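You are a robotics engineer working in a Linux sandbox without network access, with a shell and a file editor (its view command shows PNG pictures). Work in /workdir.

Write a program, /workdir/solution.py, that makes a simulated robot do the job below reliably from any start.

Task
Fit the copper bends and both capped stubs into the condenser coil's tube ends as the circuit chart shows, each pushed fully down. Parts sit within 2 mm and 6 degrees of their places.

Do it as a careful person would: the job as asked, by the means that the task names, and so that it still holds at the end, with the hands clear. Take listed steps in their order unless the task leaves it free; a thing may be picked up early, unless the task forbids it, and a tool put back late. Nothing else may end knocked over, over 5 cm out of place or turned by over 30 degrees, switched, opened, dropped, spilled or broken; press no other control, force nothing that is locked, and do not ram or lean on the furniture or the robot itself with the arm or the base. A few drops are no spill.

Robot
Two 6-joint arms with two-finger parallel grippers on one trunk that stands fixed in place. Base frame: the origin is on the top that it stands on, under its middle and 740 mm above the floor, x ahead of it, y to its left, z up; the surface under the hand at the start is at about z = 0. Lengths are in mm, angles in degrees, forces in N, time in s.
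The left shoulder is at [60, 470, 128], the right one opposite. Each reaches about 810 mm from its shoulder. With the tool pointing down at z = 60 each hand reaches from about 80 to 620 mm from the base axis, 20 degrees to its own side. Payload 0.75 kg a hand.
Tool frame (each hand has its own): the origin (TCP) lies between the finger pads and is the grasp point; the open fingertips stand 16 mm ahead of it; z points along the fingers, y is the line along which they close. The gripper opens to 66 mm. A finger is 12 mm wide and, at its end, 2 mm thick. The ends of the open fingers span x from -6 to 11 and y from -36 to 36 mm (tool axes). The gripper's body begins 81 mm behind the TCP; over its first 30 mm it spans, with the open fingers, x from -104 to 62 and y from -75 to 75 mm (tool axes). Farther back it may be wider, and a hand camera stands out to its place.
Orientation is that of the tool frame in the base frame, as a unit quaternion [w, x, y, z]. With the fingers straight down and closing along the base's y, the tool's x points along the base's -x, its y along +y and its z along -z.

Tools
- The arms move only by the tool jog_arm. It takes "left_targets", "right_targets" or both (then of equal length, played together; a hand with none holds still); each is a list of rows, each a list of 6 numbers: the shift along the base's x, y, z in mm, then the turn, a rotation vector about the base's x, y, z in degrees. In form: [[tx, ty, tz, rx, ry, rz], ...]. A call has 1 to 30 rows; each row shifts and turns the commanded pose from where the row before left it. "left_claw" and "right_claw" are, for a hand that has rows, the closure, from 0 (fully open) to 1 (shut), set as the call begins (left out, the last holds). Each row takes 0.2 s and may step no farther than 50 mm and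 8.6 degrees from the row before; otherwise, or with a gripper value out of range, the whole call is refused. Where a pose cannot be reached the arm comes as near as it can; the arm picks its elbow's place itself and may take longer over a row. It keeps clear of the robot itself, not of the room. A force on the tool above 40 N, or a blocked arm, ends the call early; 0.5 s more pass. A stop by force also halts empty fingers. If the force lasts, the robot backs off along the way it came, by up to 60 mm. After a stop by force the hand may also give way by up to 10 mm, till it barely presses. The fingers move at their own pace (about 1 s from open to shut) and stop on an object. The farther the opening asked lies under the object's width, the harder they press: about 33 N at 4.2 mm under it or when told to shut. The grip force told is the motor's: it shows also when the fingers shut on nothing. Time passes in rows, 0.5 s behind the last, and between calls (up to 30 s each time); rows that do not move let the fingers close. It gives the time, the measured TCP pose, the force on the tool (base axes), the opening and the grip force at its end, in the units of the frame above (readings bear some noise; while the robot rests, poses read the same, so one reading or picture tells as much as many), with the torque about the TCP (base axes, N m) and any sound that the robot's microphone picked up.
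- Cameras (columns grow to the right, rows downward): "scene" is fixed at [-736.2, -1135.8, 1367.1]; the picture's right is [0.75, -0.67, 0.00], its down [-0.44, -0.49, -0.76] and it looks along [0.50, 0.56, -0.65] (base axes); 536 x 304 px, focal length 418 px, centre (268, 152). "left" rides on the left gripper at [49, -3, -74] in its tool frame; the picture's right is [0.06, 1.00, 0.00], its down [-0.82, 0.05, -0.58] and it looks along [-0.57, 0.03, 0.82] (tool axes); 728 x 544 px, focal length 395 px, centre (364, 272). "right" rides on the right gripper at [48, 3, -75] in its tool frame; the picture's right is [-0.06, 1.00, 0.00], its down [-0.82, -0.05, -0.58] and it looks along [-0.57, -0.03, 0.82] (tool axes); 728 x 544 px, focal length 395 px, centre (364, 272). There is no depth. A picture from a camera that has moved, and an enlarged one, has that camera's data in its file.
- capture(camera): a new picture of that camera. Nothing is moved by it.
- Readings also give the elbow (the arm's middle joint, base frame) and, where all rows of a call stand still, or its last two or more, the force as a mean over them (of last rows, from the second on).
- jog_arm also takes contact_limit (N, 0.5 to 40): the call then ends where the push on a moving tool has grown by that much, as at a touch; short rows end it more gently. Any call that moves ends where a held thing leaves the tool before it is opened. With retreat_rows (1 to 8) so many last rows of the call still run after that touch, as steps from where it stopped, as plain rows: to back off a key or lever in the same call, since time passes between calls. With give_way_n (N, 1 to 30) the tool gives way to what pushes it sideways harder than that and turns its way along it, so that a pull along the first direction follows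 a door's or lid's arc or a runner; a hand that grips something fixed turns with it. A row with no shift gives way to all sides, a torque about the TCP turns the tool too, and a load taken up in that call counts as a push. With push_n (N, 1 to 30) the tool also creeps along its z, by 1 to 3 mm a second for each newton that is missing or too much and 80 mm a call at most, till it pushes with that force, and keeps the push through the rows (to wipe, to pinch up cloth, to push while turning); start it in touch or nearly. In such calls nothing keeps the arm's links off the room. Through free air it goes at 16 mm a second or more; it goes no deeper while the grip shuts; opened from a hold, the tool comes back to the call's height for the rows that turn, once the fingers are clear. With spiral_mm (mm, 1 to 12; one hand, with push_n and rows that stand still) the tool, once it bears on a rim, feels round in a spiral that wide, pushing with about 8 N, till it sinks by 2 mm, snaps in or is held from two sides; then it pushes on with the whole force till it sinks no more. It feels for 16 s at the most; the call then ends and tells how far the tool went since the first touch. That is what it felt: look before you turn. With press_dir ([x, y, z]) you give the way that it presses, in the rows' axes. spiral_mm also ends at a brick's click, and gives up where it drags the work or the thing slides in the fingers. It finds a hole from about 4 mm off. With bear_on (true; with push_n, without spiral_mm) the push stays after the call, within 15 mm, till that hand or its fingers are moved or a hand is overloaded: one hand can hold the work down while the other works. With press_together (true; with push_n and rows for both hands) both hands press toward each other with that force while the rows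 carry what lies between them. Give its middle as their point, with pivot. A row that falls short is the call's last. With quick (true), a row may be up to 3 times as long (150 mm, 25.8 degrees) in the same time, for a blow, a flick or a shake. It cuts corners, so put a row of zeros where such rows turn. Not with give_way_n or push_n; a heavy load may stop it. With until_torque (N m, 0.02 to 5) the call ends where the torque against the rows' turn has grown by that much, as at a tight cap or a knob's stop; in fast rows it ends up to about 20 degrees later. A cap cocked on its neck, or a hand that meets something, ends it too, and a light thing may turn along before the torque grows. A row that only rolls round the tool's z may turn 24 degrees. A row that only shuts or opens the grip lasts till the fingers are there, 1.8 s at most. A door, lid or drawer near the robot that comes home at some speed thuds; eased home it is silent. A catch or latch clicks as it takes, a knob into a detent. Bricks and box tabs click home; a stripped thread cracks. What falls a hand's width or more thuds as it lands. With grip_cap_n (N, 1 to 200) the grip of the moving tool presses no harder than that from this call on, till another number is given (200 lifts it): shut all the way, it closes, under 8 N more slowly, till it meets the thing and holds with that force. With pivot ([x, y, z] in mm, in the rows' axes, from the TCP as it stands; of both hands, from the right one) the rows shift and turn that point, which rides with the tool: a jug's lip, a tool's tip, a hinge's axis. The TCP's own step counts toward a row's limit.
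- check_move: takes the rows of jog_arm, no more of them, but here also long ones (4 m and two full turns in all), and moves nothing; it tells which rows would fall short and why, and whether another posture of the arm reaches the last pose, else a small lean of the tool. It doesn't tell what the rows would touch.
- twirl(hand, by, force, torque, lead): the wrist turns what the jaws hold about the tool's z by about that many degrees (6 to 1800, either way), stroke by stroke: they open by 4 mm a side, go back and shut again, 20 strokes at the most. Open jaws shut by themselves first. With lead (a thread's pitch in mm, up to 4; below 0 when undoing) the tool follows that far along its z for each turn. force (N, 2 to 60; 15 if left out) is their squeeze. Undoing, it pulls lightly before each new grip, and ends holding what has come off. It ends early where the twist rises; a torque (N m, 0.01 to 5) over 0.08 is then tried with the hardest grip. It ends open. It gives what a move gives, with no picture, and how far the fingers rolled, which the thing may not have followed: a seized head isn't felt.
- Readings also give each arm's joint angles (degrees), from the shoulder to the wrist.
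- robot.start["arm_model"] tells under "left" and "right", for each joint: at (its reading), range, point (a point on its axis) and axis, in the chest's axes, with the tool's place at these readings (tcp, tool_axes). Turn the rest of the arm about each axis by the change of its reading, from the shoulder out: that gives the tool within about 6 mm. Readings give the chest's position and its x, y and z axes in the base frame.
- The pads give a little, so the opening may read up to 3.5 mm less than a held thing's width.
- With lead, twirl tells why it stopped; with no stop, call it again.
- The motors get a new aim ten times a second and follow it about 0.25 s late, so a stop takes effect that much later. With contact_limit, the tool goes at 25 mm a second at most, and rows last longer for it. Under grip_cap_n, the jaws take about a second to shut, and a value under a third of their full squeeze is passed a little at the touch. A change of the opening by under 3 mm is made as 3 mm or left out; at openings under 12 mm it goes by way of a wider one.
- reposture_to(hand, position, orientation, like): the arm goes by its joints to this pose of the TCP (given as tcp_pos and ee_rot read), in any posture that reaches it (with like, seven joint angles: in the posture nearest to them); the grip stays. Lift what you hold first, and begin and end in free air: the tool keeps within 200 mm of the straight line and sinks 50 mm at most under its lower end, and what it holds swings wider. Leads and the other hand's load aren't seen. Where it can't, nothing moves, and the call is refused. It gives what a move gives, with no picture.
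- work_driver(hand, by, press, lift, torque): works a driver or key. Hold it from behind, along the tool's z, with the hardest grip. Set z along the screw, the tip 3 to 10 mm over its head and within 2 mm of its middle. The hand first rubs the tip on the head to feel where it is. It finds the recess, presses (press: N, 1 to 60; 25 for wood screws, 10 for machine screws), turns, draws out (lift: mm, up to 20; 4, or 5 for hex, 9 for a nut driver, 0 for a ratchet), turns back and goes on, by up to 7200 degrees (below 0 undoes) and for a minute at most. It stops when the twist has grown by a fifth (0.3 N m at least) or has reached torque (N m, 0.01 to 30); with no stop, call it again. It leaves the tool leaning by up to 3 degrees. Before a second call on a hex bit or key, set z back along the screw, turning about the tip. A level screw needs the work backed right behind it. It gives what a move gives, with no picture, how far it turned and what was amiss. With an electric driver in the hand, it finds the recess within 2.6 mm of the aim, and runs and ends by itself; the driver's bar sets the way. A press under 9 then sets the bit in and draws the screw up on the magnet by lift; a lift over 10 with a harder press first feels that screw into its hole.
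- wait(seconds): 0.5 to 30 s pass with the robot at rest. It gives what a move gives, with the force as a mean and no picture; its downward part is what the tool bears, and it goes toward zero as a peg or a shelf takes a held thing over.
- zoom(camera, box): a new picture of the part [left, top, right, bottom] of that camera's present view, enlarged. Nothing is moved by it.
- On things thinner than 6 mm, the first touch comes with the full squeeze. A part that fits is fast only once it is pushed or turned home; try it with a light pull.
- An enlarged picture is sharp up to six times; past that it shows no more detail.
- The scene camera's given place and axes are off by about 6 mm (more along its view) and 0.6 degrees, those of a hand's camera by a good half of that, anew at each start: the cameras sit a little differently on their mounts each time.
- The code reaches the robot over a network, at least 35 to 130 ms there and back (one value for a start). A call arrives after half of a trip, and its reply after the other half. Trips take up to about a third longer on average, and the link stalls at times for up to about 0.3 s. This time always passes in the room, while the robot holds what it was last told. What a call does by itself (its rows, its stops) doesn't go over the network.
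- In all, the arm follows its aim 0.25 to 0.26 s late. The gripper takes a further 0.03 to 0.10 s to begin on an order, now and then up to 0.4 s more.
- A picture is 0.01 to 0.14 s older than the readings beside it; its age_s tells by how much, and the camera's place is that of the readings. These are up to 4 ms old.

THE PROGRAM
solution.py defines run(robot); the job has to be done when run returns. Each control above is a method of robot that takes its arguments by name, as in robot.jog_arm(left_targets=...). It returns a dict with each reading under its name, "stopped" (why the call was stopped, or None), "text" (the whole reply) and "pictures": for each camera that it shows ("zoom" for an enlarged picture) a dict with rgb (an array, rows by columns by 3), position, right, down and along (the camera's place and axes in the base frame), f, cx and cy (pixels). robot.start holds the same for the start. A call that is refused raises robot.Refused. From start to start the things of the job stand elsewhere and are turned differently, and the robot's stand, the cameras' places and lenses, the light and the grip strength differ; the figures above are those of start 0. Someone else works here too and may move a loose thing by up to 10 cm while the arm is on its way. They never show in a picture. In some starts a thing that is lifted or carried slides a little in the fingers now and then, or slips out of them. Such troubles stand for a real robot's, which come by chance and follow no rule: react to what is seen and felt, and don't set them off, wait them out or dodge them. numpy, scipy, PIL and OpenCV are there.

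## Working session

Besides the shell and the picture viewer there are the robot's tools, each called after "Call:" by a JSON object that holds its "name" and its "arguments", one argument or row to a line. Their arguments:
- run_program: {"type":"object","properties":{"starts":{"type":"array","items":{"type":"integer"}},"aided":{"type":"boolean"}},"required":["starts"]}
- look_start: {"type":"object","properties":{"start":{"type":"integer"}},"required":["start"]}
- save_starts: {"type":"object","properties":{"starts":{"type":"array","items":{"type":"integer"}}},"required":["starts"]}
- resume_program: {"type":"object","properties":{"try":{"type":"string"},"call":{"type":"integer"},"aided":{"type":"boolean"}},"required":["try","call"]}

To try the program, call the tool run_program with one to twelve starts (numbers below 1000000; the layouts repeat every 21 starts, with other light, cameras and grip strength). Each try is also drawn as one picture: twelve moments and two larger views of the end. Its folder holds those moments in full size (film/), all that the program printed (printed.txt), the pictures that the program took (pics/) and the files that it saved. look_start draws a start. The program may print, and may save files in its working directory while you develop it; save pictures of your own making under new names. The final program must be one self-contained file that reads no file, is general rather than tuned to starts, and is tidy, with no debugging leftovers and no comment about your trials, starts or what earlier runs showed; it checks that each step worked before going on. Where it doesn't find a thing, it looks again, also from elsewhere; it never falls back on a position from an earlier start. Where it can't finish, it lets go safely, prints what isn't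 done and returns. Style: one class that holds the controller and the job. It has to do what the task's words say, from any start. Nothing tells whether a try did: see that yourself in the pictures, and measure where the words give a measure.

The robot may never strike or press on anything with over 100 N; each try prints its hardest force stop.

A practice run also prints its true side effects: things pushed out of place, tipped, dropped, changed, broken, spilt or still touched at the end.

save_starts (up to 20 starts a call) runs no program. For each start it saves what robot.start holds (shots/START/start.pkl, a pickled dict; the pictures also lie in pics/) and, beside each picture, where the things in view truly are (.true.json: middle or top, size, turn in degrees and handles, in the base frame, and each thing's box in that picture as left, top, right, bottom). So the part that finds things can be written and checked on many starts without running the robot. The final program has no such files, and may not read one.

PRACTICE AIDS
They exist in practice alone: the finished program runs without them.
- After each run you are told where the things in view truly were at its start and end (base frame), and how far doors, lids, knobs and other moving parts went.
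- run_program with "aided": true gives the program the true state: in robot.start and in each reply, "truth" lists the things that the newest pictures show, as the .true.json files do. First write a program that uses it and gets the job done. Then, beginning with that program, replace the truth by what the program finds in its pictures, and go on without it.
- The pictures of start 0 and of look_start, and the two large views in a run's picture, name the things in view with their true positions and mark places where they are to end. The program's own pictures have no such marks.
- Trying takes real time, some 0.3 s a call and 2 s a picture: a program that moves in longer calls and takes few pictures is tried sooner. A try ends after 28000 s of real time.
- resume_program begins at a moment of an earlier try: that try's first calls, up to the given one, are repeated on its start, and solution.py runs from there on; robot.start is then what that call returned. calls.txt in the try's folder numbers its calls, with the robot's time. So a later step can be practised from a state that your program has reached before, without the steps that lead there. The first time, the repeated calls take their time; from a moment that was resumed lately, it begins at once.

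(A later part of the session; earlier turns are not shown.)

```bash
cd /workdir; cat src/40_core* src/45_bearings*
```

```text
class CoilFitter:
    """Drives both arms and does the job."""

    def __init__(self, robot):
        self.robot = robot
        self.state = dict(robot.start)
        chest = np.array(self.state["chest position"])
        self.arm = {h: arm_of(self.state["arm_model"][h], chest) for h in HANDS}
        self.mount = {h: inv(self.reading(h)) @ self.camera_of(self.state["pictures"][h]) for h in HANDS}
        self.lens = {h: self.lens_of(self.state["pictures"][h]) for h in HANDS}
        self.mount_shift = {h: np.zeros(3) for h in HANDS}
        self.play = {h: np.zeros(6) for h in HANDS}
        self.flaws = {h: np.zeros(len(ARM_SPREAD)) for h in HANDS}
        self.coil = self.coil_guess = pose([280, 0, COIL_TOP])
        self.doubt = np.diag(np.r_[ARM_SPREAD, ARM_SPREAD, COIL_SPREAD] ** 2)
        self.room = fixtures(self.coil)
        self.sightings, self.slots, self.loose = [], [], []
        self.barred = {h: [] for h in HANDS}
        self.held, self.out, self.not_found = None, None, 0
        self.dice = np.random.default_rng(0)

    # ------------------------------------------------------------ readings and calibration

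    def call(self, name, **arguments):
        reply = getattr(self.robot, name)(**arguments)
        self.state.update({key: value for key, value in reply.items() if key != "pictures"})
        return reply

    @staticmethod
    def camera_of(picture):
        u, _, v = np.linalg.svd(np.array([picture["right"], picture["down"], picture["along"]]).T)
        return pose(picture["position"], u @ v)

    @staticmethod
    def lens_of(picture):
        return {"f": picture["f"], "centre": np.array([picture["cx"], picture["cy"]]) - 0.5,
                "size": np.array(picture["rgb"].shape[1::-1])}

    def reading(self, hand):
        """The tool pose as the motors tell it."""
        w, x, y, z = self.state[hand + "_ee_rot"]
        return pose(self.state[hand + "_tcp_pos"], Rotation.from_quat([x, y, z, w]).as_matrix())

    def joints(self, hand):
        return inverse(self.arm[hand], self.reading(hand))

    def true_pose(self, hand, q, flaws=None):
        """Where the tool really is at these joint readings."""
        flaws = self.flaws[hand] if flaws is None else flaws
        return shifted(forward(self.arm[hand], q + flaws[:6] + flaws[12:18] * q / 100)[0], flaws[18] * UP)

    def tool(self, hand):
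        return self.true_pose(hand, self.joints(hand))

    def joints_for(self, hand, T):
        """The joint readings at which the tool really is at T."""
        flaws = self.flaws[hand]
        return (inverse(self.arm[hand], shifted(T, -flaws[18] * UP)) - flaws[:6]) / (1 + flaws[12:18] / 100)

    def eye(self, hand):
        """The hand camera's real pose in the tool frame."""
        return nudge(shifted(self.mount[hand], self.mount_shift[hand]), self.flaws[hand][6:12])

    def camera_model(self, hand, q):
        """The camera's pose at these joint readings, how it changes with each calibration value, and its scatter."""
        flaws = self.flaws[hand]
        tool, points, axes = forward(self.arm[hand], q + flaws[:6] + flaws[12:18] * q / 100)
        camera, R = tool @ self.eye(hand), tool[:3, :3]
        by_joint = np.vstack([np.radians(np.cross(axes, camera[:3, 3] - points)).T, axes.T])
        jacobian, at = np.zeros((6, len(self.doubt))), HANDS.index(hand) * len(flaws)
        jacobian[:, at:at + len(flaws)] = np.c_[by_joint, np.kron(np.eye(2), R), by_joint * q / 100, np.eye(6)[2]]
        jacobian[:2, -3:-1] = -np.eye(2)
        jacobian[:, -1] = -np.r_[np.radians(np.cross(UP, camera[:3, 3] - self.coil[:3, 3])), UP]
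        scatter = by_joint @ by_joint.T * 0.06 ** 2 + np.diag([0.25] * 3 + [0.08] * 3) ** 2
        return shifted(camera, flaws[18] * UP), jacobian, scatter

    def calibrate(self):
        """Fits both arms' flaws and the coil's place to all sightings of the coil."""
        prior = np.diag(1 / np.r_[ARM_SPREAD, ARM_SPREAD, COIL_SPREAD] ** 2)
        for _ in range(3):
            values = np.r_[self.flaws["left"], self.flaws["right"], gap(self.coil, self.coil_guess)[[0, 1, 5]]]
            normal, pull = prior.copy(), -prior @ values
            for seen in self.sightings:
                camera, jacobian, scatter = self.camera_model(seen.hand, seen.q)
                error, weight = gap(self.coil @ seen.camera, camera), np.linalg.inv(seen.noise + scatter)
                if len(self.sightings) > 8 and seen is not self.sightings[-1]:
                    weight /= 1 + error @ weight @ error / 30
                normal += jacobian.T @ weight @ jacobian
                pull += jacobian.T @ weight @ error
            self.doubt = np.linalg.inv(normal)
            values += self.doubt @ pull
            self.flaws = dict(zip(HANDS, values[:-3].reshape(2, -1)))
            self.coil = nudge(self.coil_guess, np.r_[values[-3:-1], 0, 0, 0, values[-1]])
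        self.room = fixtures(self.coil)

    # ------------------------------------------------------------ moving

    def send(self, hand, rows, **options):
        """Sends rows to an arm. Tells whether all of them were carried out."""
        try:
            reply = self.call("jog_arm", **{hand + "_targets": np.round(rows, 4).tolist()}, **options)
        except self.robot.Refused:
            return False
        if "out of reach" in reply["text"]:
            self.barred[hand].append(self.joints(hand))
            return False
        return not reply["stopped"]

    def jog(self, hand, path, rest=0):
        """Takes the joints along a path of readings, making up for their play. Tells whether nothing stopped them."""
        arm, before = self.arm[hand], self.joints(hand)
        aim, last, play, rows = before, before, self.play[hand], []
        for q in path:
            wanted = np.where(abs(q - last) > 0.04, np.sign(q - last) * JOINT_PLAY, play)
            following = aim + (q - last) + (wanted - play)
            row = gap(forward(arm, following)[0], forward(arm, aim)[0])
            pieces = 1 + int(max(np.linalg.norm(row[:3]) / 49, np.linalg.norm(row[3:]) / 8.4))
            rows += [row / pieces] * pieces
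            aim, last, play = following, q, wanted
        rows += [np.zeros(6)] * rest
        if not all(self.send(hand, rows[at:at + 30]) for at in range(0, len(rows), 30)):
            self.play[hand] = np.zeros(6)
            return False
        self.play[hand] = np.clip(self.play[hand] + aim - self.joints(hand), -JOINT_PLAY, JOINT_PLAY)
        return True

    def straight(self, hand, T, step=20):
        """Joint readings along the straight way from the tool's pose to T."""
        start = self.tool(hand)
        twist = gap(T, start)
        count = int(np.ceil(max(np.linalg.norm(twist[:3]) / step, np.linalg.norm(twist[3:]) / 6, 1e-3)))
        return [self.joints_for(hand, nudge(start, twist * k / count)) for k in range(1, count + 1)]

    def swing(self, hand, first, last, step=32):
        """Joint readings along the even way from one posture to another."""
        arm, count = self.arm[hand], 8
        ways = [forward(arm, first + (last - first) * k / count)[0] for k in range(count + 1)]
        steps = np.array([gap(b, a) for a, b in zip(ways, ways[1:])]) * count
        count = int(np.ceil(max(np.linalg.norm(steps[:, :3], axis=1).max() / step,
                                np.linalg.norm(steps[:, 3:], axis=1).max() / step * 4.6, 1e-3)))
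        return [first + (last - first) * k / count for k in range(1, count + 1)]

    def posture(self, hand, T):
        """The joint readings for T if the arm can take them with ease, else None."""
        q, limits = self.joints_for(hand, T), self.arm[hand].limits
        easy = q[2] > 22 and q[4] > 20 and abs(q[3]) < 110
        return q if easy and (q > limits[:, 0] + 6).all() and (q < limits[:, 1] - 6).all() else None

    def things(self, skip=None):
        """The loose and the fitted parts as balls."""
        poses = [(item.part, item.pose) for item in self.loose if item is not skip]
        poses += [(slot.part, self.place_of(slot)) for slot in self.slots if slot.filled and slot is not skip]
        return np.concatenate([np.zeros((0, 4))] + [part_balls(*each) for each in poses])

    def arm_balls(self, hand, q, width):
        elbow, wrist = forward(self.arm[hand], q + self.flaws[hand][:6])[1][2:4]
        balls = moved(self.true_pose(hand, q), gripper_balls(width))
        return np.r_[balls, with_radius(np.linspace(elbow, wrist, 8), 36)]

    def own_room(self, hand, q):
        """How far the arm is from where the robot won't take it: near its upper arm, its base or the mast."""
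        (tool, points, _), shoulder = forward(self.arm[hand], q), self.arm[hand].shoulder
        balls = moved(tool, gripper_balls(66))
        to_base = np.maximum(np.linalg.norm(balls[:, :2] - shoulder[:2], axis=1) - 112, balls[:, 2] - 80)
        to_arm = np.minimum(rod_distance(balls[:, :3], shoulder, points[2], 78), to_base) - balls[:, 3]
        return min(to_arm.min(), rod_distance(np.linspace(points[2], points[3], 12), *MAST, 80).min())

    def clearance(self, hand, q, width, things, held=None):
        """The least distance between the arm at these joint readings, with what it holds, and anything else."""
        balls, own = self.arm_balls(hand, q, width), self.own_room(hand, q)
        if held is not None:
            balls = np.r_[balls, part_balls(held.part, self.true_pose(hand, q) @ held.pose)]
        height = balls[:, 2] - balls[:, 3]
        height += 4 * ((balls[:, 3] < 0.5) & (height > -0.5))
        return min(2 * own, height.min(), (distance_to(self.room, balls[:, :3], things, False) - balls[:, 3]).min())

    def route(self, hand, goal, held):
        """Postures through which the arm can swing to the goal and stay clear of everything."""
        start, width, other = self.joints(hand), int(self.state[hand + "_width"]), without(HANDS, hand)[0]
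        things = np.r_[self.things(held), self.arm_balls(other, self.joints(other), 66)[::3] + [0, 0, 0, 15]]
        ends = [(self.true_pose(hand, q), self.clearance(hand, q, width, things, held)) for q in (start, goal)]

        def clear(q):
            at = self.true_pose(hand, q)[:3, 3]
            need = min([TRAVEL_ROOM] + [room - 2 + 0.1 * np.linalg.norm(at - T[:3, 3]) for T, room in ends])
            return self.clearance(hand, q, width, things, held) >= need

        nodes = [start, goal]
        for (T, _), q in zip(ends, (start, goal)):
            inward = unit((self.arm[hand].shoulder - T[:3, 3]) * [1, 1, 0])
            nodes += [self.posture(hand, shifted(T, rise * UP + pull * inward))
                      for rise, pull in ((50, 0), (110, 0), (190, 0), (110, 70), (220, 110), (150, -80))]
            nodes += [self.posture(hand, T @ pose(-90 * UP))]
            nodes += [np.r_[heading * SIDE[hand], -5, 85, 0, 100, q[5]] for heading in (-15, -50)]
        nodes = [q for q in nodes if q is not None]
        queue, done = [(0.0, [0])], set()
        while queue:
            length, way = heapq.heappop(queue)
            here = way[-1]
            if here in done or (here and not all(map(clear, self.swing(hand, nodes[way[-2]], nodes[here], 14)))):
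                continue
            if here == 1:
                return [nodes[k] for k in way[1:]]
            done.add(here)
            for k in set(range(len(nodes))) - done:
                heapq.heappush(queue, (length + 8 + np.linalg.norm((nodes[k] - nodes[here]) * [2, 2, 2, 1, 1, 0.5]),
                                       way + [k]))
        return None

    def travel(self, hand, T, held=None):
        """Takes the tool to T by a free way, the other arm parked first. Tells whether it got there."""
        other, goal = without(HANDS, hand)[0], self.joints_for(hand, T)
        if self.out == other:
            self.park(other)
        self.out = hand
        way = self.route(hand, goal, held)
        if way is None and self.tool(hand)[2, 3] < 240:
            self.shift(hand, HOVER * UP)
            way = self.route(hand, goal, held)
        if way is None:
            return False
        path, last = [], self.joints(hand)
        for q in way:
            path += self.swing(hand, last, q) + [q]
            last = q
        if not self.jog(hand, path, rest=1):
            return False
        miss = gap(self.tool(hand), T)
        return np.linalg.norm(miss[:3]) < 30 and np.linalg.norm(miss[3:]) < 10

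    @staticmethod
    def parked(hand):
        return pose([250, SIDE[hand] * 420, 300]) @ turn(z=-SIDE[hand] * 90) @ DOWN

    def park(self, hand):
        self.travel(hand, self.parked(hand))
        self.out = None

    def shift(self, hand, way):
        return self.jog(hand, self.straight(hand, shifted(self.tool(hand), way), 10), rest=1)

    def touching(self, hand):
        return self.state[hand + "_force"][2] > TOUCH

    def reach(self, hand, T, point, within, step=8):
        """Goes straight to T and corrects the pose till this point of the tool is so near its place, or is held up.

        Height counts less. Tells whether the point came near enough to go on."""
        for _ in range(5):
            if not self.jog(hand, self.straight(hand, T, step), rest=1):
                return False
            miss = (apply(self.tool(hand), point) - apply(T, point)) * [1, 1, 0.4]
            if np.linalg.norm(miss) < within or self.touching(hand):
                break
        return np.linalg.norm(miss) < within + 2

    def line_up(self, hand, T, point):
        """Lowers the tool to T in short steps that correct it sideways, so that the joints' play stays taken up."""
        going = self.reach(hand, shifted(T, 14 * UP), point, 2)
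        for _ in range(6):
            miss = apply(self.tool(hand), point) - apply(T, point)
            if not going or miss[2] < 2:
                break
            going = self.jog(hand, self.straight(hand, shifted(T, max(0, miss[2] - 4.5) * UP)), rest=1)
        return going and np.linalg.norm(miss[:2]) < 3

    def press(self, hand, force, sideways=np.zeros((8, 3))):
        """Lowers the tool till it pushes down with this force, while it makes these sideways steps."""
        self.send(hand, np.c_[sideways, 0 * sideways], push_n=force, press_dir=[0, 0, -1])
        self.play[hand] = np.zeros(6)

    def grip(self, hand, width):
        """Opens or shuts the fingers to this width."""
        self.send(hand, np.zeros((1, 6)), **{hand + "_claw": 1 - width / 66})

    # ------------------------------------------------------------ looking

    def look(self, hand, box=None):
        """A picture from a hand's camera, placed by the calibration."""
        if box is None:
            picture = self.call("capture", camera=hand)["pictures"][hand]
        else:
            picture = self.call("zoom", camera=hand, box=box)["pictures"]["zoom"]
        q = inverse(self.arm[hand], self.camera_of(picture) @ inv(self.mount[hand]))
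        view = Record(hand=hand, q=q, rgb=picture["rgb"], colours=colours(picture["rgb"]), **self.lens_of(picture),
                      camera=self.camera_model(hand, q)[0], eye=self.eye(hand), width=self.state[hand + "_width"])
        view.free = beside_fingers(view)
        return view

    def look_at(self, hand, points, border=20):
        """An enlarged picture that shows these points with so many mm around them."""
        view = Record(camera=self.tool(hand) @ self.eye(hand), **self.lens[hand])
        pixels, size = project(view, points), view.size
        half = np.ptp(pixels, axis=0) / 2 + border * view.f / max(depth(view, points).min(), 40)
        half = size / 2 * np.clip((2 * half / size).max(), 0.25, 0.9)
        middle = np.clip((pixels.max(0) + pixels.min(0)) / 2, half, size - half)
        return self.look(hand, [int(value) for value in np.r_[middle - half, middle + half]])

    def sight_fingers(self, hand, views):
        """Places the hand's camera by the open fingers, which stay dark in all of these views."""
        view = Record(camera=self.mount[hand], **self.lens[hand])
        self.mount_shift[hand] = camera_shift(view, np.max([v.colours[..., 0] for v in views], 0))

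    def match_grid(self, view, span):
        """Lays the grid of tube ends over the copper blobs of a view. Gives the coil's pose as seen, or None."""
        blobs, middles = blob_centres(copper_mask(view)), apply(self.coil, ENDS - 7 * UP)
        best, eye = (3, None), view.camera[:3, 3]
        if len(blobs) < 4:
            return None
        for rise in (-15, 0, 15):
            spots = on_level(view, blobs, middles[0, 2] + rise)[:, :2]
            for yaw in range(-9, 10, 3):
                T = nudge(self.coil, np.array([0, 0, rise, 0, 0, yaw]))
                grid = apply(T, ENDS - 7 * UP)
                for shift in (spots[:, None] - grid[:, :2]).reshape(-1, 2):
                    if (abs(shift) < span).all():
                        laid = grid + np.r_[shift, 0]
                        near = np.linalg.norm(laid[:, None, :2] - spots, axis=2).min(1)
                        shown = in_picture(view, laid, 20) & sample(view.free, project(view, laid))
                        score = np.exp(-0.5 * (near / 5) ** 2).sum() - (shown & (near > 14)).sum()
                        if score > best[0]:
                            best = (score, shifted(T, np.r_[shift, 0]))
        start, total = best[1], np.zeros(6)
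        if start is None:
            return None
        prior = np.diag(1 / np.array([15, 15, 15, 4, 4, 4]) ** 2)
        for scale in (4, 4, 4, 2, 2, 2):
            middles = apply(nudge(start, total, eye), ENDS - 7 * UP)
            pixels, size = project(view, middles), depth(view, middles)[:, None] / view.f
            errors = (blobs[np.linalg.norm(pixels[:, None] - blobs, axis=2).argmin(1)] - pixels) * size
            near = np.linalg.norm(errors, axis=1)
            weight = np.repeat((near < 12) * in_picture(view, middles, 15) / (1 + (near / scale) ** 2) / 2, 2)
            jacobian = np.array([((project(view, apply(nudge(start, total + d, eye), ENDS - 7 * UP)) - pixels)
                                  * size).ravel() / 0.01 for d in np.eye(6) * 0.01]).T
            total += np.linalg.solve(jacobian.T @ (jacobian * weight[:, None]) + prior,
                                     jacobian.T @ (weight * errors.ravel()) - prior @ total)
        return nudge(start, total, eye)

    def sight_coil(self, view, span=None, covers=(), ends=np.arange(20)):
        """Finds the coil in a view, places the view's camera by it and adds that to the calibration."""
        _, jacobian, scatter = self.camera_model(view.hand, view.q)
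        doubt = jacobian @ self.doubt @ jacobian.T + scatter
        start = self.coil if span is None else self.match_grid(view, span)
        if start is None:
            return False
        spread = np.linalg.inv(4 * doubt) if span is None else [10, 10, 10, 3, 3, 3]
        result = fit(view, lambda eye: coil_outline(eye, ends), start, spread, view.camera[:3, 3],
                     (3, 2, 1, 0.8), covers, lenient=False)
        if result is None or result.length < 45 or result.share < 0.5:
            return False
        camera = inv(result.pose) @ view.camera
        noise = np.linalg.inv(result.information + np.diag(1 / np.array([30, 30, 30, 10, 10, 10]) ** 2))
        error = gap(self.coil @ camera, view.camera)
        if error @ np.linalg.solve(doubt + noise, error) > 60:
            return False
        self.sightings.append(Record(hand=view.hand, q=view.q, camera=camera, noise=noise))
        self.calibrate()
        model = self.camera_model(view.hand, view.q)[0]
        view.camera = nudge(model, scatter @ np.linalg.solve(scatter + noise, gap(self.coil @ camera, model)))
        return True


    def get_bearings(self):
        """Finds the coil with each hand's camera from several sides, which also calibrates the arms."""
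        for hand in HANDS:
            self.jog(hand, self.swing(hand, self.joints(hand), self.joints_for(hand, self.parked(hand))))
        for hand in HANDS:
            side, views, sighted = SIDE[hand], [self.look(hand)], 0
            for x, y, z, yaw, pitch in COIL_VIEWS:
                T = pose(self.coil[:3, 3] * [1, 1, 0] + [x, side * y, z]) @ turn(y=pitch, z=side * yaw) @ DOWN
                if sighted == 5 or (z < 280 and not sighted) or not self.travel(hand, T):
                    continue
                views.append(self.look(hand))
                self.sight_fingers(hand, views)
                views[-1].camera = self.camera_model(hand, views[-1].q)[0]
                span = 18 if sighted else 45 if self.sightings else np.array([70, 130])
                sighted += self.sight_coil(views[-1], span)
            if sighted < 3:
                return False
        return True

    def read_chart(self):
        """Looks for the circuit chart on either side of the coil and lists the slots that it shows."""
        for hand, x, y in itertools.product(HANDS[::-1], (200, 165, 235), (457, 390, 520)):
            T = (pose(apply(self.coil, [x, SIDE[hand] * y, 0])) @ turn(y=-30, z=SIDE[hand] * 17) @ DOWN
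                 @ pose([15, 0, -330]))
            circuit = self.posture(hand, T) is not None and self.travel(hand, T) and read_circuit(self.look(hand))
            if circuit:
                self.slots = [Record(part=part, ends=ends, filled=False, down=False) for part, ends in circuit]
                return True
        return False
```

```bash
cd /workdir; cat src/50_find* src/60_plan*
```

```text
    # ------------------------------------------------------------ finding the parts

    def unobstructed(self, eye, points):
        """Which points can be seen from the eye with no fixture in the way."""
        way = points[:, None] + unit(eye - points)[:, None] * np.arange(12, 220, 14)[:, None]
        return (distance_to(self.room, way.reshape(-1, 3)).reshape(len(points), -1) > 0).all(1)

    def shows(self, view, points):
        """Which points are in plain view, and not behind something dark such as an arm."""
        pixels = project(view, points)
        return (in_picture(view, points) & sample(view.free, pixels) & (sample(view.colours[..., 0], pixels) > 48)
                & self.unobstructed(view.camera[:3, 3], points))

    def evidence(self, view):
        """For each colour of the parts, a picture that is 1 where it shows, -1 where not, and 0 where that is open."""
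        _, red_blue, red_green, warm = view.colours.transpose(2, 0, 1)
        red, size = (warm > 0.2) & (red_blue < 1.25 * red_green), 2 * int(view.f / 220) + 1
        masks = {"copper": (warm > COPPER) & ~red, "red": red, "blue": (warm < BLUE) & (red_blue < -38)}
        images = {colour: view.free * (2 * cv2.morphologyEx(mask.astype(np.float32), cv2.MORPH_CLOSE,
                                                            np.ones((size, size), np.uint8)) - 1)
                  for colour, mask in masks.items()}
        fixed = [("copper", (-27, -192, -END_HEIGHT), (27, 192, 1)), ("blue", (-46, 205, -COIL_TOP), (46, 265, -100)),
                 ("blue", (-46, -265, -COIL_TOP), (46, -205, -100))]
        for colour, low, high in fixed:
            points = apply(self.coil, box_points(low, high, 20))
            points = points[depth(view, points) > 15]
            if len(points) > 2:
                cv2.fillConvexPoly(images[colour], cv2.convexHull(project(view, points).astype(np.int32)), 0)
        for slot in self.slots:
            if slot.filled:
                self.blank(view, slot.part, self.place_of(slot), images)
        return images

    @staticmethod
    def blank(view, part, T, images):
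        """Wipes a part out of the pictures of evidence."""
        line = apply(T, part.line)
        if depth(view, line).min() > 15:
            thickness = int(2.8 * part.radii.max() * view.f / depth(view, line).mean())
            for image in images.values():
                cv2.polylines(image, [project(view, line).astype(np.int32)], False, 0, max(1, thickness))

    def on_floor(self, spot):
        """The point under a spot on the table or tray."""
        local = apply(inv(self.coil), spot)
        return np.r_[spot[:2], TRAY_TOP * (abs(local[0] + 140) < 50 and 30 < abs(local[1]) < 310)]

    def detect(self, view, part, images):
        """The loose parts of one kind that a view shows, with rough poses. They are wiped out of the evidence."""
        found, marks = [], images[part.colour[-1]]
        count, labels = cv2.connectedComponents((marks > 0).astype(np.uint8))
        for label in np.flatnonzero(np.bincount(labels.ravel()) > 40)[1:]:
            for _ in range(3):
                rows, columns = np.nonzero((labels == label) & (marks > 0))
                if len(rows) < 40:
                    break
                spot = on_level(view, [columns.mean(), rows.mean()], 0.6 * part.height)
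                area = len(rows) * (depth(view, spot) / view.f) ** 2
                if not (-300 < spot[0] < 520 and abs(spot[1]) < 640 and depth(view, spot) < 560
                        and angle_between(view.camera[:3, 3] - spot, UP) < 52
                        and max(120, 25 * (part.span - 30)) < area < (4000 if part.span else 900)):
                    break
                score, T = match_shape(view, images, part, self.on_floor(spot), part.resting)[0]
                if score < 0.6 or distance_to(self.room, np.array([[*middle_of(part, T)[:2], 28]]))[0] < 3:
                    break
                found.append(Record(part=part, pose=T, quality=score * min(1, 250 / depth(view, spot)), failures=0,
                                    staged=False))
                self.blank(view, part, T, images)
        return found

    def update_parts(self, view):
        """Brings the list of loose parts in line with a view."""
        images = self.evidence(view)
        coloured = np.max(list(images.values()), 0) >= 0
        for part in PARTS:
            found = self.detect(view, part, images)
            for item in [item for item in self.loose if item.part is part]:
                line = apply(item.pose, part.line[part.line[:, 2] > 13][::3])
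                shown = self.shows(view, line) & (depth(view, line) < 480)
                matches = sample(coloured, project(view, line))[shown].mean() if shown.any() else 1
                near = [new for new in found
                        if np.linalg.norm((middle_of(part, new.pose) - middle_of(part, item.pose))[:2]) < 20]
                if near:
                    found = without(found, near[0])
                    if near[0].quality > item.quality or matches < 0.5:
                        item.pose, item.quality = near[0].pose, near[0].quality
                elif shown.mean() > 0.5 and matches < 0.25:
                    self.loose = without(self.loose, item)
                elif part is not BEND:
                    self.blank(view, part, item.pose, images)
            self.loose += found

    def missing(self):
        """How many of the parts still to be fitted aren't on the list of loose ones."""
        return sum(max(0, sum(slot.part is part and not slot.filled for slot in self.slots)
                       - sum(item.part is part for item in self.loose)) for part in PARTS)

    def survey(self, looks=8):
        """Looks over the table, each time from where most of what is unseen shows, till all parts are found."""
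        cells = np.stack(np.meshgrid(np.arange(-140, 440, 30), np.arange(-555, 560, 30), 25.0), -1).reshape(-1, 3)
        cells = cells[distance_to(self.room, cells) > 4]
        weights = 1 / (1 + (np.hypot((cells[:, 0] - 120) / 170, cells[:, 1] / 430)) ** 6)
        options, things = [], self.things()
        for hand, x, y, yaw in itertools.product(HANDS, (20, 130, 240, 340), (40, 160, 280, 400), range(0, 360, 60)):
            T = pose([x, y * SIDE[hand], 250] + self.dice.uniform(-20, 20, 3)) @ turn(y=15, z=yaw) @ DOWN
            q = self.posture(hand, T)
            if q is not None and self.clearance(hand, q, 66, things) > TRAVEL_ROOM:
                view = Record(**self.lens[hand], camera=T @ self.eye(hand), eye=self.eye(hand), width=54)
                seen = in_picture(view, cells, 30) & (unit(view.camera[:3, 3] - cells)[:, 2] > 0.68)
                if seen.any():
                    seen[seen] = self.unobstructed(view.camera[:3, 3], cells[seen]) & ~by_fingers(view, cells[seen])
                options.append(Record(hand=hand, tool=T, seen=seen))
        for _ in range(looks):
            if not self.missing() or not options:
                return
            best = max(options, key=lambda option: weights[option.seen].sum() * (1 + 0.5 * (option.hand is self.out)))
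            options = without(options, best)
            self.grip(best.hand, 66)
            if self.travel(best.hand, best.tool):
                self.update_parts(self.look(best.hand))
                weights[best.seen] *= 0.15

    def look_over(self, hand, points, face=UP):
        """Takes a hand to where its camera shows these points and this face well, and brings the list in line."""
        things, start, options = self.things(), self.joints(hand), []
        for height, lean, yaw in itertools.product((115, 165, 215), (0, 15, 30, -15), range(0, 360, 30)):
            T = pose(points.mean(0)) @ turn(y=lean, z=yaw) @ DOWN @ pose([0.32 * height - 10, 0, -height])
            q = self.posture(hand, T)
            if q is not None:
                edge_on = max(0, 0.35 - abs(face @ unit((T @ self.eye(hand))[:3, 3] - points.mean(0))))
                options.append((np.linalg.norm((q - start) * [1, 1, 1, 1, 1, 0.4]) + height / 2 + abs(lean)
                                + 300 * edge_on + self.dice.uniform(0, 25), q, T))
        for _, q, T in sorted(options, key=lambda option: option[0]):
            if (self.clearance(hand, q, 66, things) > 15
                    and self.unobstructed((T @ self.eye(hand))[:3, 3], points).mean() > 0.9):
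                self.grip(hand, 66)
                if not self.travel(hand, T):
                    return False
                self.update_parts(self.look(hand))
                return True
        return False

    def refine(self, view, part, T, spread, reaches=(3, 2, 1.2, 0.7), covers=()):
        """Fits a loose part's outline. If it comes out near the table, it is drawn there along the line of sight."""
        result = fit(view, lambda eye: part_outline(eye, part), T, spread, middle_of(part, T), reaches, covers)
        if result is not None and -6 < underside(part, result.pose) < 3.5:
            sight = unit(view.camera[:3, 3] - middle_of(part, result.pose))
            result.pose = shifted(result.pose, -0.6 * underside(part, result.pose) * sight / max(sight[2], 0.6))
        return result

    def locate(self, view, item):
        """Tries the likeliest ways a loose part may rest on an enlarged view of it. Gives the best fit, or None."""
        part, covers, tried, results = item.part, self.things(item), [], []
        guesses = match_shape(view, self.evidence(view), part, self.on_floor(middle_of(part, item.pose)), part.resting)
        for score, T in guesses:
            alike = [other for other in tried if abs(other[2, 2] - T[2, 2]) < 0.5]
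            if (score > guesses[0][0] - 0.2 and len(alike) < 4
                    and all(angle_between(T[:3, 2], other[:3, 2]) > 12 for other in alike)):
                tried.append(T)
                spread = [5, 5, 4, 8, 8, 8] if part.span or T[2, 2] < 0.99 else [5, 5, 0.7, 1, 1, 1]
                results.append(self.refine(view, part, T, spread, (5, 4, 3, 2, 1.2, 0.7), covers))
        return best_of(results)

    def inspect(self, item, hands):
        """Looks at a loose part from near by and finds its exact pose."""
        part = item.part
        points = apply(item.pose, part.line[part.line[:, 2] > 10][::4])
        hand = next((hand for hand in hands if self.look_over(hand, points, item.pose[:3, 1])), None)
        if hand is None or not any(other is item for other in self.loose):
            return False
        best = self.locate(self.look_at(hand, apply(item.pose, part.line)), item)
        if best is None or best.length < 40:
            item.quality *= 0.5
            if item.quality < 0.15:
                self.loose = without(self.loose, item)
            return False
        item.pose, item.quality = best.pose, 1 + best.share
        return True
    # ------------------------------------------------------------ planning

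    def place_of(self, slot):
        """The pose of the part that sits fully down in a slot."""
        ends = ENDS[list(slot.ends)]
        along = ends[0] - ends[-1]
        return self.coil @ pose(ends.mean(0) - SEAT * UP) @ turn(z=np.degrees(np.arctan2(along[1], along[0])))

    def effort(self, hand, T, width, things):
        """How awkward it is to bring the tool to T and away again; infinite where it can't be done."""
        postures = []
        for way in (T, shifted(T, HOVER * UP), T @ pose(-HOVER * UP), T @ pose(-15 * UP)):
            postures.append(self.posture(hand, way))
            if postures[-1] is None:
                return np.inf
        room = np.inf
        for q in postures:
            room = min(room, self.clearance(hand, q, width, things))
            if room < -2.5:
                return np.inf
        refusals = sum(abs(np.array(postures) - q).max(1).min() < 12 for q in self.barred[hand])
        stretch, twist = max(0, 45 - postures[1][2]), max(0, abs(postures[0][5]) - 140)
        return 3 * max(0, 1 - room / 6) ** 2 + stretch / 10 + twist / 20 + 4 * refusals

    def seating(self, hand, slot, tool):
        """The effort and the pose of the easiest way to seat a part that the tool holds so (in the part's frame)."""
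        things, width = self.things(slot), 22 if slot.part.span else 26
        goals = [self.place_of(slot) @ turn(z=yaw) for yaw in slot.part.yaws]
        return min(((self.effort(hand, goal @ tool, width, things)
                     + 0.3 * (goal @ tool)[1, 0] * np.sign((goal[1, 3] - self.coil[1, 3])), goal) for goal in goals),
                   key=lambda option: option[0])

    def stages(self, item, slot):
        """Free places to set a part down for a better hold, with what it will cost to go on from each."""
        part, things, here = item.part, self.things(item), item.pose[:3, 3]
        grid = np.stack(np.meshgrid(np.arange(-340, 60, 22), np.arange(-396, 400, 22), -COIL_TOP), -1).reshape(-1, 3)
        spots = apply(self.coil, grid)
        room = distance_to(self.room, spots + 30 * UP, things, floor=False)
        by_trunk = np.maximum(0, 170 - np.linalg.norm(spots, axis=1))
        costs = np.linalg.norm(spots - here, axis=1) / 8 + by_trunk / 2 - np.minimum(room, 60)
        spots = spots[room > 22][np.argsort(costs[room > 22])]
        plain = [grasp for grasp in part.grasps if grasp.cost < 0.5]
        takers = [(hand, grasp) for hand in HANDS for grasp in plain if self.seating(hand, slot, grasp.tool)[0] < 4]
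        raisers = [(hand, grasp) for hand in HANDS for grasp in part.grasps if grasp.raises and grasp.tool[1, 2] < -0.7]
        levels = [(6, turn(), 1, takers), (14, turn(), 1, list(itertools.product(HANDS, plain))),
                  (20, lying(0) @ pose([0, part.radii.max() + 0.65, -part.height / 2]), 6, raisers)]
        return Record(spots=spots, things=things, levels=levels, part=part, known={})

    def staging(self, hand, stages, tool, opening, limit=np.inf):
        """The cost and the pose of the best way to set down a part that the tool holds so."""
        part, things = stages.part, stages.things
        for level, (cost, attitude, leeway, next_holds) in enumerate(stages.levels):
            best, good = (np.inf, None), 0
            flips = [attitude @ turn(z=yaw) for yaw in (0, 180)]
            dips = [max(0, -lowest(moved(T @ tool, gripper_balls(opening)))) for T in flips]
            flips = [shifted(T, dip * UP) for T, dip in zip(flips, dips) if dip <= leeway]
            for (index, spot), yaw, T in itertools.product(enumerate(stages.spots), range(0, 360, 30), flips):
                if cost >= limit or good > 12 or best[0] < cost + 0.5:
                    break
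                P = pose(spot) @ turn(z=yaw) @ T
                if self.posture(hand, P @ tool) is None:
                    continue
                if (level, index, yaw) not in stages.known:
                    free = distance_to(self.room, apply(P, part.line[::3]), things, floor=False).min() > TUBE + 6
                    stages.known[level, index, yaw] = free and (next_holds is None or any(
                        self.effort(other, P @ grasp.tool, grasp.opening, things) < 2.2 for other, grasp in next_holds))
                if stages.known[level, index, yaw]:
                    effort = cost + self.effort(hand, P @ tool, opening, things)
                    good += effort < np.inf
                    best = (effort, P) if effort < best[0] else best
            if best[1] is not None:
                return best
        return np.inf, None

    def plan(self, item, slot):
        """The hand and the grasp that get a loose part into its slot, or nearer to it, most easily."""
        things, options, best = self.things(item), [], (np.inf, None)
        for grasp, hand in itertools.product(item.part.grasps, HANDS):
            T, lift = gripping_pose(item, grasp)
            if T[2, 2] < -0.5 and lift < 3 and grasp.cost + 6 * (not grasp.straight) < best[0]:
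                cost = grasp.cost + self.effort(hand, T, grasp.opening, things) - 0.5 * T[2, 2] + lift
                cost += min(item.failures, 3) * self.dice.uniform(0, 1.5)
                if cost < np.inf:
                    options.append((cost, hand, grasp))
                if grasp.straight and cost < best[0]:
                    total = cost + self.seating(hand, slot, grasp.tool)[0]
                    best = (total, Record(hand=hand, grasp=grasp, direct=True)) if total < best[0] else best
        stages = None
        for cost, hand, grasp in sorted(options, key=lambda option: option[0] - 8 * option[2].raises)[:24]:
            if cost + 6 < best[0]:
                stages = stages or self.stages(item, slot)
                total = cost + self.staging(hand, stages, grasp.tool, grasp.opening, best[0] - cost)[0]
                best = (total, Record(hand=hand, grasp=grasp, direct=False)) if total < best[0] else best
        return best
```

```bash
cd /workdir; cat src/70_handle* src/80_job* src/90_run*; cat dev_base.py e5.py
```

```text
    # ------------------------------------------------------------ handling

    def let_go(self, hand, opening):
        """Opens the fingers and draws them back."""
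        self.grip(hand, opening)
        self.held = None
        self.shift(hand, -HOVER * self.tool(hand)[:3, 2])

    def holding(self):
        return self.held is not None and -5.5 < self.state[self.held.hand + "_width"] - self.held.grasp.width < 3

    def see_hold(self):
        """Finds how the part sits in the fingers. Tells whether that is sure."""
        held, part, tool = self.held, self.held.part, self.tool(self.held.hand)
        view = self.look_at(held.hand, apply(tool @ held.pose, part.line), 16)
        R, pinch = np.kron(np.eye(2), tool[:3, :3]), apply(tool, [FINGER_MIDDLE, 0, 8])
        prior, best = R @ np.diag(1 / np.array([2.5, 0.8, 2.5, 4, 4, 3]) ** 2) @ R.T, None
        for drop, swing in itertools.product((0, 4, 8, -4), (0, 6, -6, 13, -13, 21, -21, 32, -32)):
            guess = nudge(tool @ held.pose, np.r_[-drop * UP, swing * tool[:3, 1]], pinch)
            result = fit(view, lambda eye: part_outline(eye, part), guess, prior, pinch, (3, 2, 1.2, 0.7))
            if result is not None and (best is None or result.length * result.share > best.length * best.share + 3):
                best = result
            if best is not None and best.share > 0.93 and best.length > 66 and swing < -6:
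                break
        if best is None or best.share < SURE:
            return False
        held.pose = inv(view.camera @ inv(view.eye)) @ best.pose
        return best.length * best.share > 48

    def pick(self, item, hand, grasp):
        """Takes a loose part up. Tells whether the hand holds it."""
        part = item.part
        self.grip(hand, grasp.opening)
        if not self.travel(hand, item.pose @ grasp.tool @ pose(-HOVER * UP)):
            return False
        view = self.look_at(hand, apply(item.pose, part.line))
        found = self.refine(view, part, item.pose, [4, 4, 3, 1.5, 1.5, 3], (5, 3, 2, 1.2, 0.7), self.things(item))
        if found is None or found.share < SURE:
            return False
        item.pose = found.pose
        T = gripping_pose(item, grasp)[0]
        there = self.reach(hand, T @ pose(-18 * UP), TIP, 2) and self.reach(hand, T, TIP, 1.2, 5)
        held_up = self.tool(hand)[2, 3] - T[2, 3]
        if self.touching(hand) or not there:
            there = (-2 < held_up < 3 and self.shift(hand, -10 * T[:3, 2])
                     and self.reach(hand, shifted(T, (held_up + 0.7) * UP), TIP, 1.2, 5))
        if there:
            self.grip(hand, 0)
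            in_hand = inv(self.tool(hand)) @ item.pose
            centred = shifted(in_hand, apply(in_hand @ grasp.tool, TIP) * [0, -1, 0])
            self.held = Record(hand=hand, item=item, part=part, pose=centred, grasp=grasp)
        if not self.holding():
            self.let_go(hand, grasp.opening)
            return False
        self.loose = without(self.loose, item)
        self.shift(hand, HOVER * UP)
        return True

    def carry(self, goal):
        """Brings the held part above the goal. Tells whether it got there."""
        held = self.held
        T = shifted(goal, HOVER * UP) @ inv(held.pose)
        return self.holding() and self.travel(held.hand, T, held) and self.holding()

    def put_down(self, slot):
        """Sets the held part on the table, so that it can be taken anew; failing that, on what is below it."""
        held, hand, item = self.held, self.held.hand, self.held.item
        self.see_hold()
        stages, hanging = self.stages(item, slot), pose(R=(DOWN @ held.pose)[:3, :3])
        stages.levels.append((30, shifted(hanging, -underside(held.part, hanging) * UP), np.inf, None))
        for _ in range(3):
            goal = self.staging(hand, stages, inv(held.pose), held.grasp.opening)[1]
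            if goal is not None and self.carry(goal):
                self.see_hold()
                self.reach(hand, shifted(goal, 7 * UP) @ inv(held.pose), held.pose[:3, 3], 2)
                break
        for _ in range(5):
            if not self.holding():
                return
            self.press(hand, 3)
            if self.state[hand + "_force"][2] > 2 or underside(held.part, self.tool(hand) @ held.pose) < 1:
                break
        T = self.tool(hand) @ held.pose
        item.pose, item.quality, item.staged = shifted(T, -min(underside(held.part, T), 6) * UP), 0.3, True
        self.loose.append(item)
        self.shift(hand, 2 * UP)
        self.let_go(hand, held.grasp.opening)

    def push_in(self, goal):
        """Pushes the held part down into the tube ends, wiggling it where it sticks. Tells whether it went in."""
        hand, tips = self.held.hand, self.held.pose[:3, 3]
        miss = np.zeros(3)
        for force, wiggle in ((5, 0), (6, 1.5), (7, 2.5), (10, 3)):
            way = np.r_[np.zeros((2, 3)), np.tile(wiggle * circle(6), (2 if wiggle else 1, 1)), np.zeros((2, 3))]
            self.press(hand, force, np.diff(way - miss * [1, 1, 0], axis=0, prepend=0))
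            miss = apply(self.tool(hand), tips) - goal[:3, 3]
            if miss[2] < 3:
                self.press(hand, 10, np.zeros((4, 3)))
                return True
            if not self.holding() or miss[2] > SEAT - 1 and (wiggle or np.linalg.norm(miss[:2]) > 2.5):
                break
        return False

    def insert(self, slot):
        """Puts the held part into its slot and lets go. Tells whether it is in there."""
        held, hand = self.held, self.held.hand
        effort, goal = self.seating(hand, slot, inv(held.pose))
        if effort == np.inf or not self.carry(goal):
            return False
        covers = np.r_[self.things(), part_balls(held.part, self.tool(hand) @ held.pose)]
        self.sight_coil(self.look(hand), covers=covers)
        goal = min((self.place_of(slot) @ turn(z=yaw) for yaw in slot.part.yaws),
                   key=lambda option: np.linalg.norm(gap(option, goal)))
        for attempt in range(4):
            if not (self.holding() and self.see_hold()):
                return False
            T, aside = goal @ inv(held.pose), np.r_[self.dice.normal(0, 0.5, 2), 0] * (attempt > 1)
            if self.effort(hand, T, 22, self.things()) == np.inf:
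                return False
            if self.line_up(hand, shifted(T, aside + (SEAT + 3) * UP), held.pose[:3, 3]) and self.push_in(goal):
                if self.standing_proud(hand, slot) < 5 or attempt == 3:
                    self.shift(hand, 4 * UP)
                    self.let_go(hand, 22 if held.part.span else 26)
                    return True
            if self.holding():
                self.shift(hand, (goal[2, 3] + HOVER - (self.tool(hand) @ held.pose)[2, 3]) * UP)
        return False

    def standing_proud(self, hand, slot):
        """How far the part in a slot stands above its place as the hand sees it now; infinite if it isn't there."""
        part, place = slot.part, self.place_of(slot)
        view = self.look_at(hand, apply(place, part.line))
        best = best_of(fit(view, lambda eye: part_outline(eye, part, SEAT + 1 - rise), shifted(place, rise * UP),
                           [1, 1, 3, 2, 2, 1], middle_of(part, place), (3, 2, 1.2, 0.7), self.things(slot))
                       for rise in (0, 4, 8))
        return np.inf if best is None else middle_of(part, best.pose)[2] - middle_of(part, place)[2]

    def press_home(self, slot):
        """Presses on the part in a slot with the shut fingers. Tells whether its top is then felt at its place."""
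        things, top, proud = self.things(slot), self.place_of(slot) @ pose(slot.part.height * UP), np.inf
        options = []
        for hand, lean, yaw in itertools.product(HANDS, (0, 7, 14), range(0, 360, 45)):
            outward = unit((top[:3, 3] - self.arm[hand].shoulder) * [1, 1, 0])
            T = nudge(top, np.r_[0, 0, 0, lean * np.cross(outward, UP)]) @ turn(z=yaw) @ DOWN @ pose(-TIP)
            cost = lean / 7 + 2 * (yaw % 180 != 90) + np.linalg.norm(gap(T, self.tool(hand))[3:]) / 300
            options.append((cost + (hand != self.out) + self.effort(hand, T, 0, things), hand, T))
        effort, hand, T = min(options, key=lambda option: option[0])
        if effort == np.inf or not self.travel(hand, shifted(T, HOVER * UP)):
            return False
        self.grip(hand, 0)
        if self.line_up(hand, shifted(T, 8 * UP), TIP):
            for force in (8, 20, 30):
                self.press(hand, force)
                proud = apply(self.tool(hand), TIP)[2] - top[2, 3]
                if proud < (FULLY_DOWN if force > 8 else -FULLY_DOWN):
                    break
        self.shift(hand, HOVER * UP)
        return abs(proud) < FULLY_DOWN


    # ------------------------------------------------------------ the job

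    def hands_for(self, T):
        return sorted(HANDS, key=lambda hand: -SIDE[hand] * T[1, 3] - 120 * (hand == self.out))

    def is_filled(self, slot):
        """Looks whether a slot's part stands in it, from a second side if the first doesn't show it."""
        place = self.place_of(slot)
        points = apply(place, slot.part.line[slot.part.line[:, 2] > 28][::4])
        return any(self.look_over(hand, points, place[:3, 1]) and self.standing_proud(hand, slot) < np.inf
                   for hand in np.repeat(self.hands_for(place), [2, 1]).tolist())

    def finish(self, slot, seen=False):
        """Makes sure that a slot's part is there, and presses it fully down."""
        slot.filled = True
        for _ in range(3):
            slot.filled = seen or self.is_filled(slot)
            slot.down, seen = slot.filled and self.press_home(slot), False
            if slot.down or not slot.filled:
                return

    def look_for_dropped(self, slot):
        """Looks below the hand for a part that has slipped out of it."""
        held, self.held = self.held, None
        spot = (self.tool(held.hand) @ held.pose)[:3, 3]
        self.grip(held.hand, 66)
        if np.linalg.norm((spot - self.place_of(slot)[:3, 3])[:2]) < 10:
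            self.finish(slot)
        if not slot.filled:
            self.look_over(held.hand, np.array([[*spot[:2], 30]]))

    def fill(self, slot):
        """Fits a part into a slot, by way of the table where it has to be taken anew."""
        for _ in range(14):
            if slot.filled:
                return
            if self.missing() > self.not_found or not any(item.part is slot.part for item in self.loose):
                self.survey()
            items, self.not_found = [item for item in self.loose if item.part is slot.part], self.missing()
            if not items:
                return
            item = min(items, key=lambda item: 200 * (item.failures // 2) - item.pose[1, 3] - 1000 * item.staged)
            item.staged = False
            way = self.inspect(item, self.hands_for(item.pose)) and self.plan(item, slot)[1]
            if not (way and self.pick(item, way.hand, way.grasp)):
                item.failures += 1
            elif way.direct and self.insert(slot):
                self.finish(slot, self.standing_proud(way.hand, slot) < np.inf)
            elif self.holding():
                self.put_down(slot)
            if self.held:
                self.look_for_dropped(slot)

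    def do_job(self):
        if not self.get_bearings():
            print("Not done: the coil wasn't found, so nothing is fitted.")
        elif not self.read_chart():
            print("Not done: the circuit chart couldn't be read, so nothing is fitted.")
        for slot in self.slots * 3:
            self.fill(slot)
        if self.out:
            self.park(self.out)
        for hand in HANDS:
            self.grip(hand, 66)
        for slot in self.slots:
            if not slot.down:
                ends = " and ".join(f"{'back' if end > 9 else 'front'} {end % 10 + 1}" for end in slot.ends)
                print(f"Not done: the {slot.part.name} at {ends} isn't {'fully down' if slot.filled else 'fitted'}.")


def run(robot):
    CoilFitter(robot).do_job()

import pickle, time, sys, traceback, builtins
np.set_printoptions(precision=2, suppress=True, linewidth=220)
_LOG = []
def say(*a):
    s = ' '.join(str(x) for x in a); _LOG.append(s)
class Dev(CoilFitter):
    def __init__(self, robot):
        self.n = 0; self.views = []; self.calls = []; self.start_truth = robot.start.get('truth')
        super().__init__(robot)
    def call(self, name, **kw):
        try: r = super().call(name, **kw)
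        except self.robot.Refused as e: say(self.n,'REFUSED',name,e); raise
        self.n += 1
        self.calls.append((name, kw, {k: v for k, v in r.items() if k not in ('pictures', 'truth')}))
        if r.get('stopped'): say(self.n, 'STOP', r['stopped'][:150])
        return r
    def look(self, hand, *a, **k):
        v = super().look(hand, *a, **k); v.n = self.n; v.state = {k: x for k, x in self.state.items() if k not in ('pictures', 'arm_model', 'text')}
        self.views.append(v)
        if len(self.views)>12:
            for k in ('rgb','colours','free'): vars(self.views[-13]).pop(k,None)
        return v
    def save(self):
        vs = []
        for v in self.views:
            d = {k: x for k, x in vars(v).items() if k not in ('rgb', 'colours', 'free', 'fit')}
            vs.append(d)
        keep = {k: x for k, x in vars(self).items() if k not in ('robot', 'views', 'state')}
        keep['state'] = {k: x for k, x in self.state.items() if k != 'pictures'}
        pickle.dump(dict(views=vs, me=keep), open('dev.pkl', 'wb'))
        open('log.txt', 'w').write('\n'.join(_LOG) + '\n')
def run(robot):
    me = Exp(robot)
    try: me.main()
    except Exception: say(traceback.format_exc()); print(traceback.format_exc()[-700:])
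    me.save()
def show(part,T): return f"{part.name[:5]}{middle_of(part,T).round(1).tolist()}y{np.degrees(np.arctan2(T[1,0],T[0,0])):.0f}t{angle_between(T[:3,2],UP):.0f}"
def r1(a): return np.round(a,1).tolist()
_fit=fit
def fit(view,outline,T,*a,**k):
    r=_fit(view,outline,T,*a,**k); view.fits=getattr(view,'fits',[])+[r and (int(r.length),round(float(r.share),2))]; return r
class Exp(Dev):
    def call(self,name,**kw):
        r=super().call(name,**kw)
        if 'out of reach' in r['text']: self.note(' OUT OF REACH',[l for l in r['text'].split('\n') if 'out of reach' in l])
        return r
    def fits(self):
        f=getattr(self.views[-1],'fits',[]); g=sorted([x for x in f if x],key=lambda x:-x[0]*x[1]); return f"v{self.views[-1].n} n{len(f)} {f[:1]} best{g[:1]}"
    def truth(self,near):
        return ' '.join(f"TRUE{t['centre']}y{t['yaw']:.0f}t{t['tilt']}" for t in self.state.get('truth') or [] if np.linalg.norm(np.array(t['centre'])-near)<30)
    def note(self,*a): say(self.n,f"{self.state['time_s']:.0f}s",*a)
    def mark(self,part,T): self.views[-1].parts=[(part.name,T)]
    def get_bearings(self):
        r=super().get_bearings(); self.note('bearings',r,len(self.sightings),r1(self.coil[:3,3]),r1(self.flaws['left'][:12]),r1(self.flaws['right'][:12])); return r
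    def survey(self,*a):
        super().survey(*a); self.note('survey missing',self.missing(),' '.join(show(i.part,i.pose) for i in self.loose))
    def inspect(self,item,hands):
        r=super().inspect(item,hands); self.mark(item.part,item.pose); self.note('inspect',r,show(item.part,item.pose),self.fits(),self.truth(middle_of(item.part,item.pose))); return r
    def plan(self,item,slot):
        t=time.time(); c,p=super().plan(item,slot); self.note('plan',slot.ends,round(c,1),p and f"{p.hand} g{p.grasp.cost:.1f} w{p.grasp.width:.0f} direct={p.direct}",f'{time.time()-t:.0f}s'); return c,p
    def pick(self,item,hand,grasp):
        r=super().pick(item,hand,grasp); self.mark(item.part,item.pose); self.note('pick',r,show(item.part,item.pose),self.fits(),'w',self.state[hand+'_width'],r and r1(gap(self.held.pose,inv(grasp.tool)))); return r
    def see_hold(self):
        held=self.held; b=held.pose; r=super().see_hold(); T=self.tool(held.hand)@held.pose; self.mark(held.part,T); self.note(' hold',r,r1(gap(held.pose,b)),self.fits(),show(held.part,T),self.truth(middle_of(held.part,T))); return r
    def travel(self,hand,T,held=None):
        r=super().travel(hand,T,held)
        if not r: self.note(' TRAVEL FAILED',hand,r1(T[:3,3]),r1(gap(self.tool(hand),T)))
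        return r
    def reach(self,hand,T,point,*a):
        r=super().reach(hand,T,point,*a)
        if not r: self.note(' REACH FAILED',hand,r1(T[:3,3]),r1(gap(self.tool(hand),T)))
        return r
    def sight_coil(self,view,*a,**k):
        r=super().sight_coil(view,*a,**k)
        if not r: self.note(' coil',r,getattr(view,'fits',None))
        return r
    def push_in(self,goal):
        self.goal=goal; self.tr=[r1(apply(self.tool(self.held.hand),self.held.pose[:3,3])-goal[:3,3])]; r=super().push_in(goal); self.note(' push',r,*self.tr); self.goal=None; return r
    def press(self,hand,force,*a,**k):
        P=self.held.pose[:3,3] if self.held else [FINGER_MIDDLE,0,FINGERTIP]; b=apply(self.tool(hand),P); super().press(hand,force,*a,**k); e=apply(self.tool(hand),P)
        if getattr(self,'goal',None) is not None: self.tr.append(f"{force}N{r1(e-self.goal[:3,3])}F{self.state[hand+'_force'][2]:.0f}")
        elif getattr(self,'hp',None) is not None: self.hp.append(f"{force}N{r1(e-self.top)}F{self.state[hand+'_force'][2]:.0f}")
        else: self.note(' press',force,'from',r1(b),'to',r1(e),'F',self.state[hand+'_force'],'w',self.state[hand+'_width'])
    def put_down(self,slot):
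        item=self.held.item; super().put_down(slot); self.note('put_down',show(item.part,item.pose))
    def insert(self,slot):
        r=super().insert(slot); self.note('insert',r,slot.ends); return r
    def look_for_dropped(self,slot):
        self.note('DROPPED at',r1((self.tool(self.held.hand)@self.held.pose)[:3,3])); super().look_for_dropped(slot); self.note('after drop missing',self.missing())
    def standing_proud(self,hand,slot):
        r=super().standing_proud(hand,slot); self.mark(slot.part,self.place_of(slot)); self.note(' proud',round(r,2),self.fits(),self.truth(middle_of(slot.part,self.place_of(slot)))); return r
    def main(self): self.do_job(); self.note('END',[s.ends for s in self.slots if not s.down])
    def press_home(self,slot):
        self.hp=[]; c=middle_of(slot.part,self.place_of(slot)); self.top=self.place_of(slot)[:3,3]+slot.part.height*UP; r=super().press_home(slot); self.note(' home',r,*self.hp); self.hp=None; return r
    def read_chart(self):
        r=super().read_chart(); self.note('chart',r,[s.ends for s in self.slots]); return r
    def update_parts(self,view):
        b=list(self.loose); super().update_parts(view)
        for i in b:
            if not any(i is o for o in self.loose): self.note(' REMOVED',show(i.part,i.pose),self.truth(middle_of(i.part,i.pose)))
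        for i in self.loose:
            if not any(i is o for o in b) and (self.n>70 or not self.truth(middle_of(i.part,i.pose))): self.note(' ADDED',show(i.part,i.pose),round(i.quality,2),self.truth(middle_of(i.part,i.pose)))
    def line_up(self,hand,T,point):
        r=super().line_up(hand,T,point)
        if not r: self.note(' LINEUP FAILED',hand,r1(gap(self.tool(hand),T)))
        return r
```

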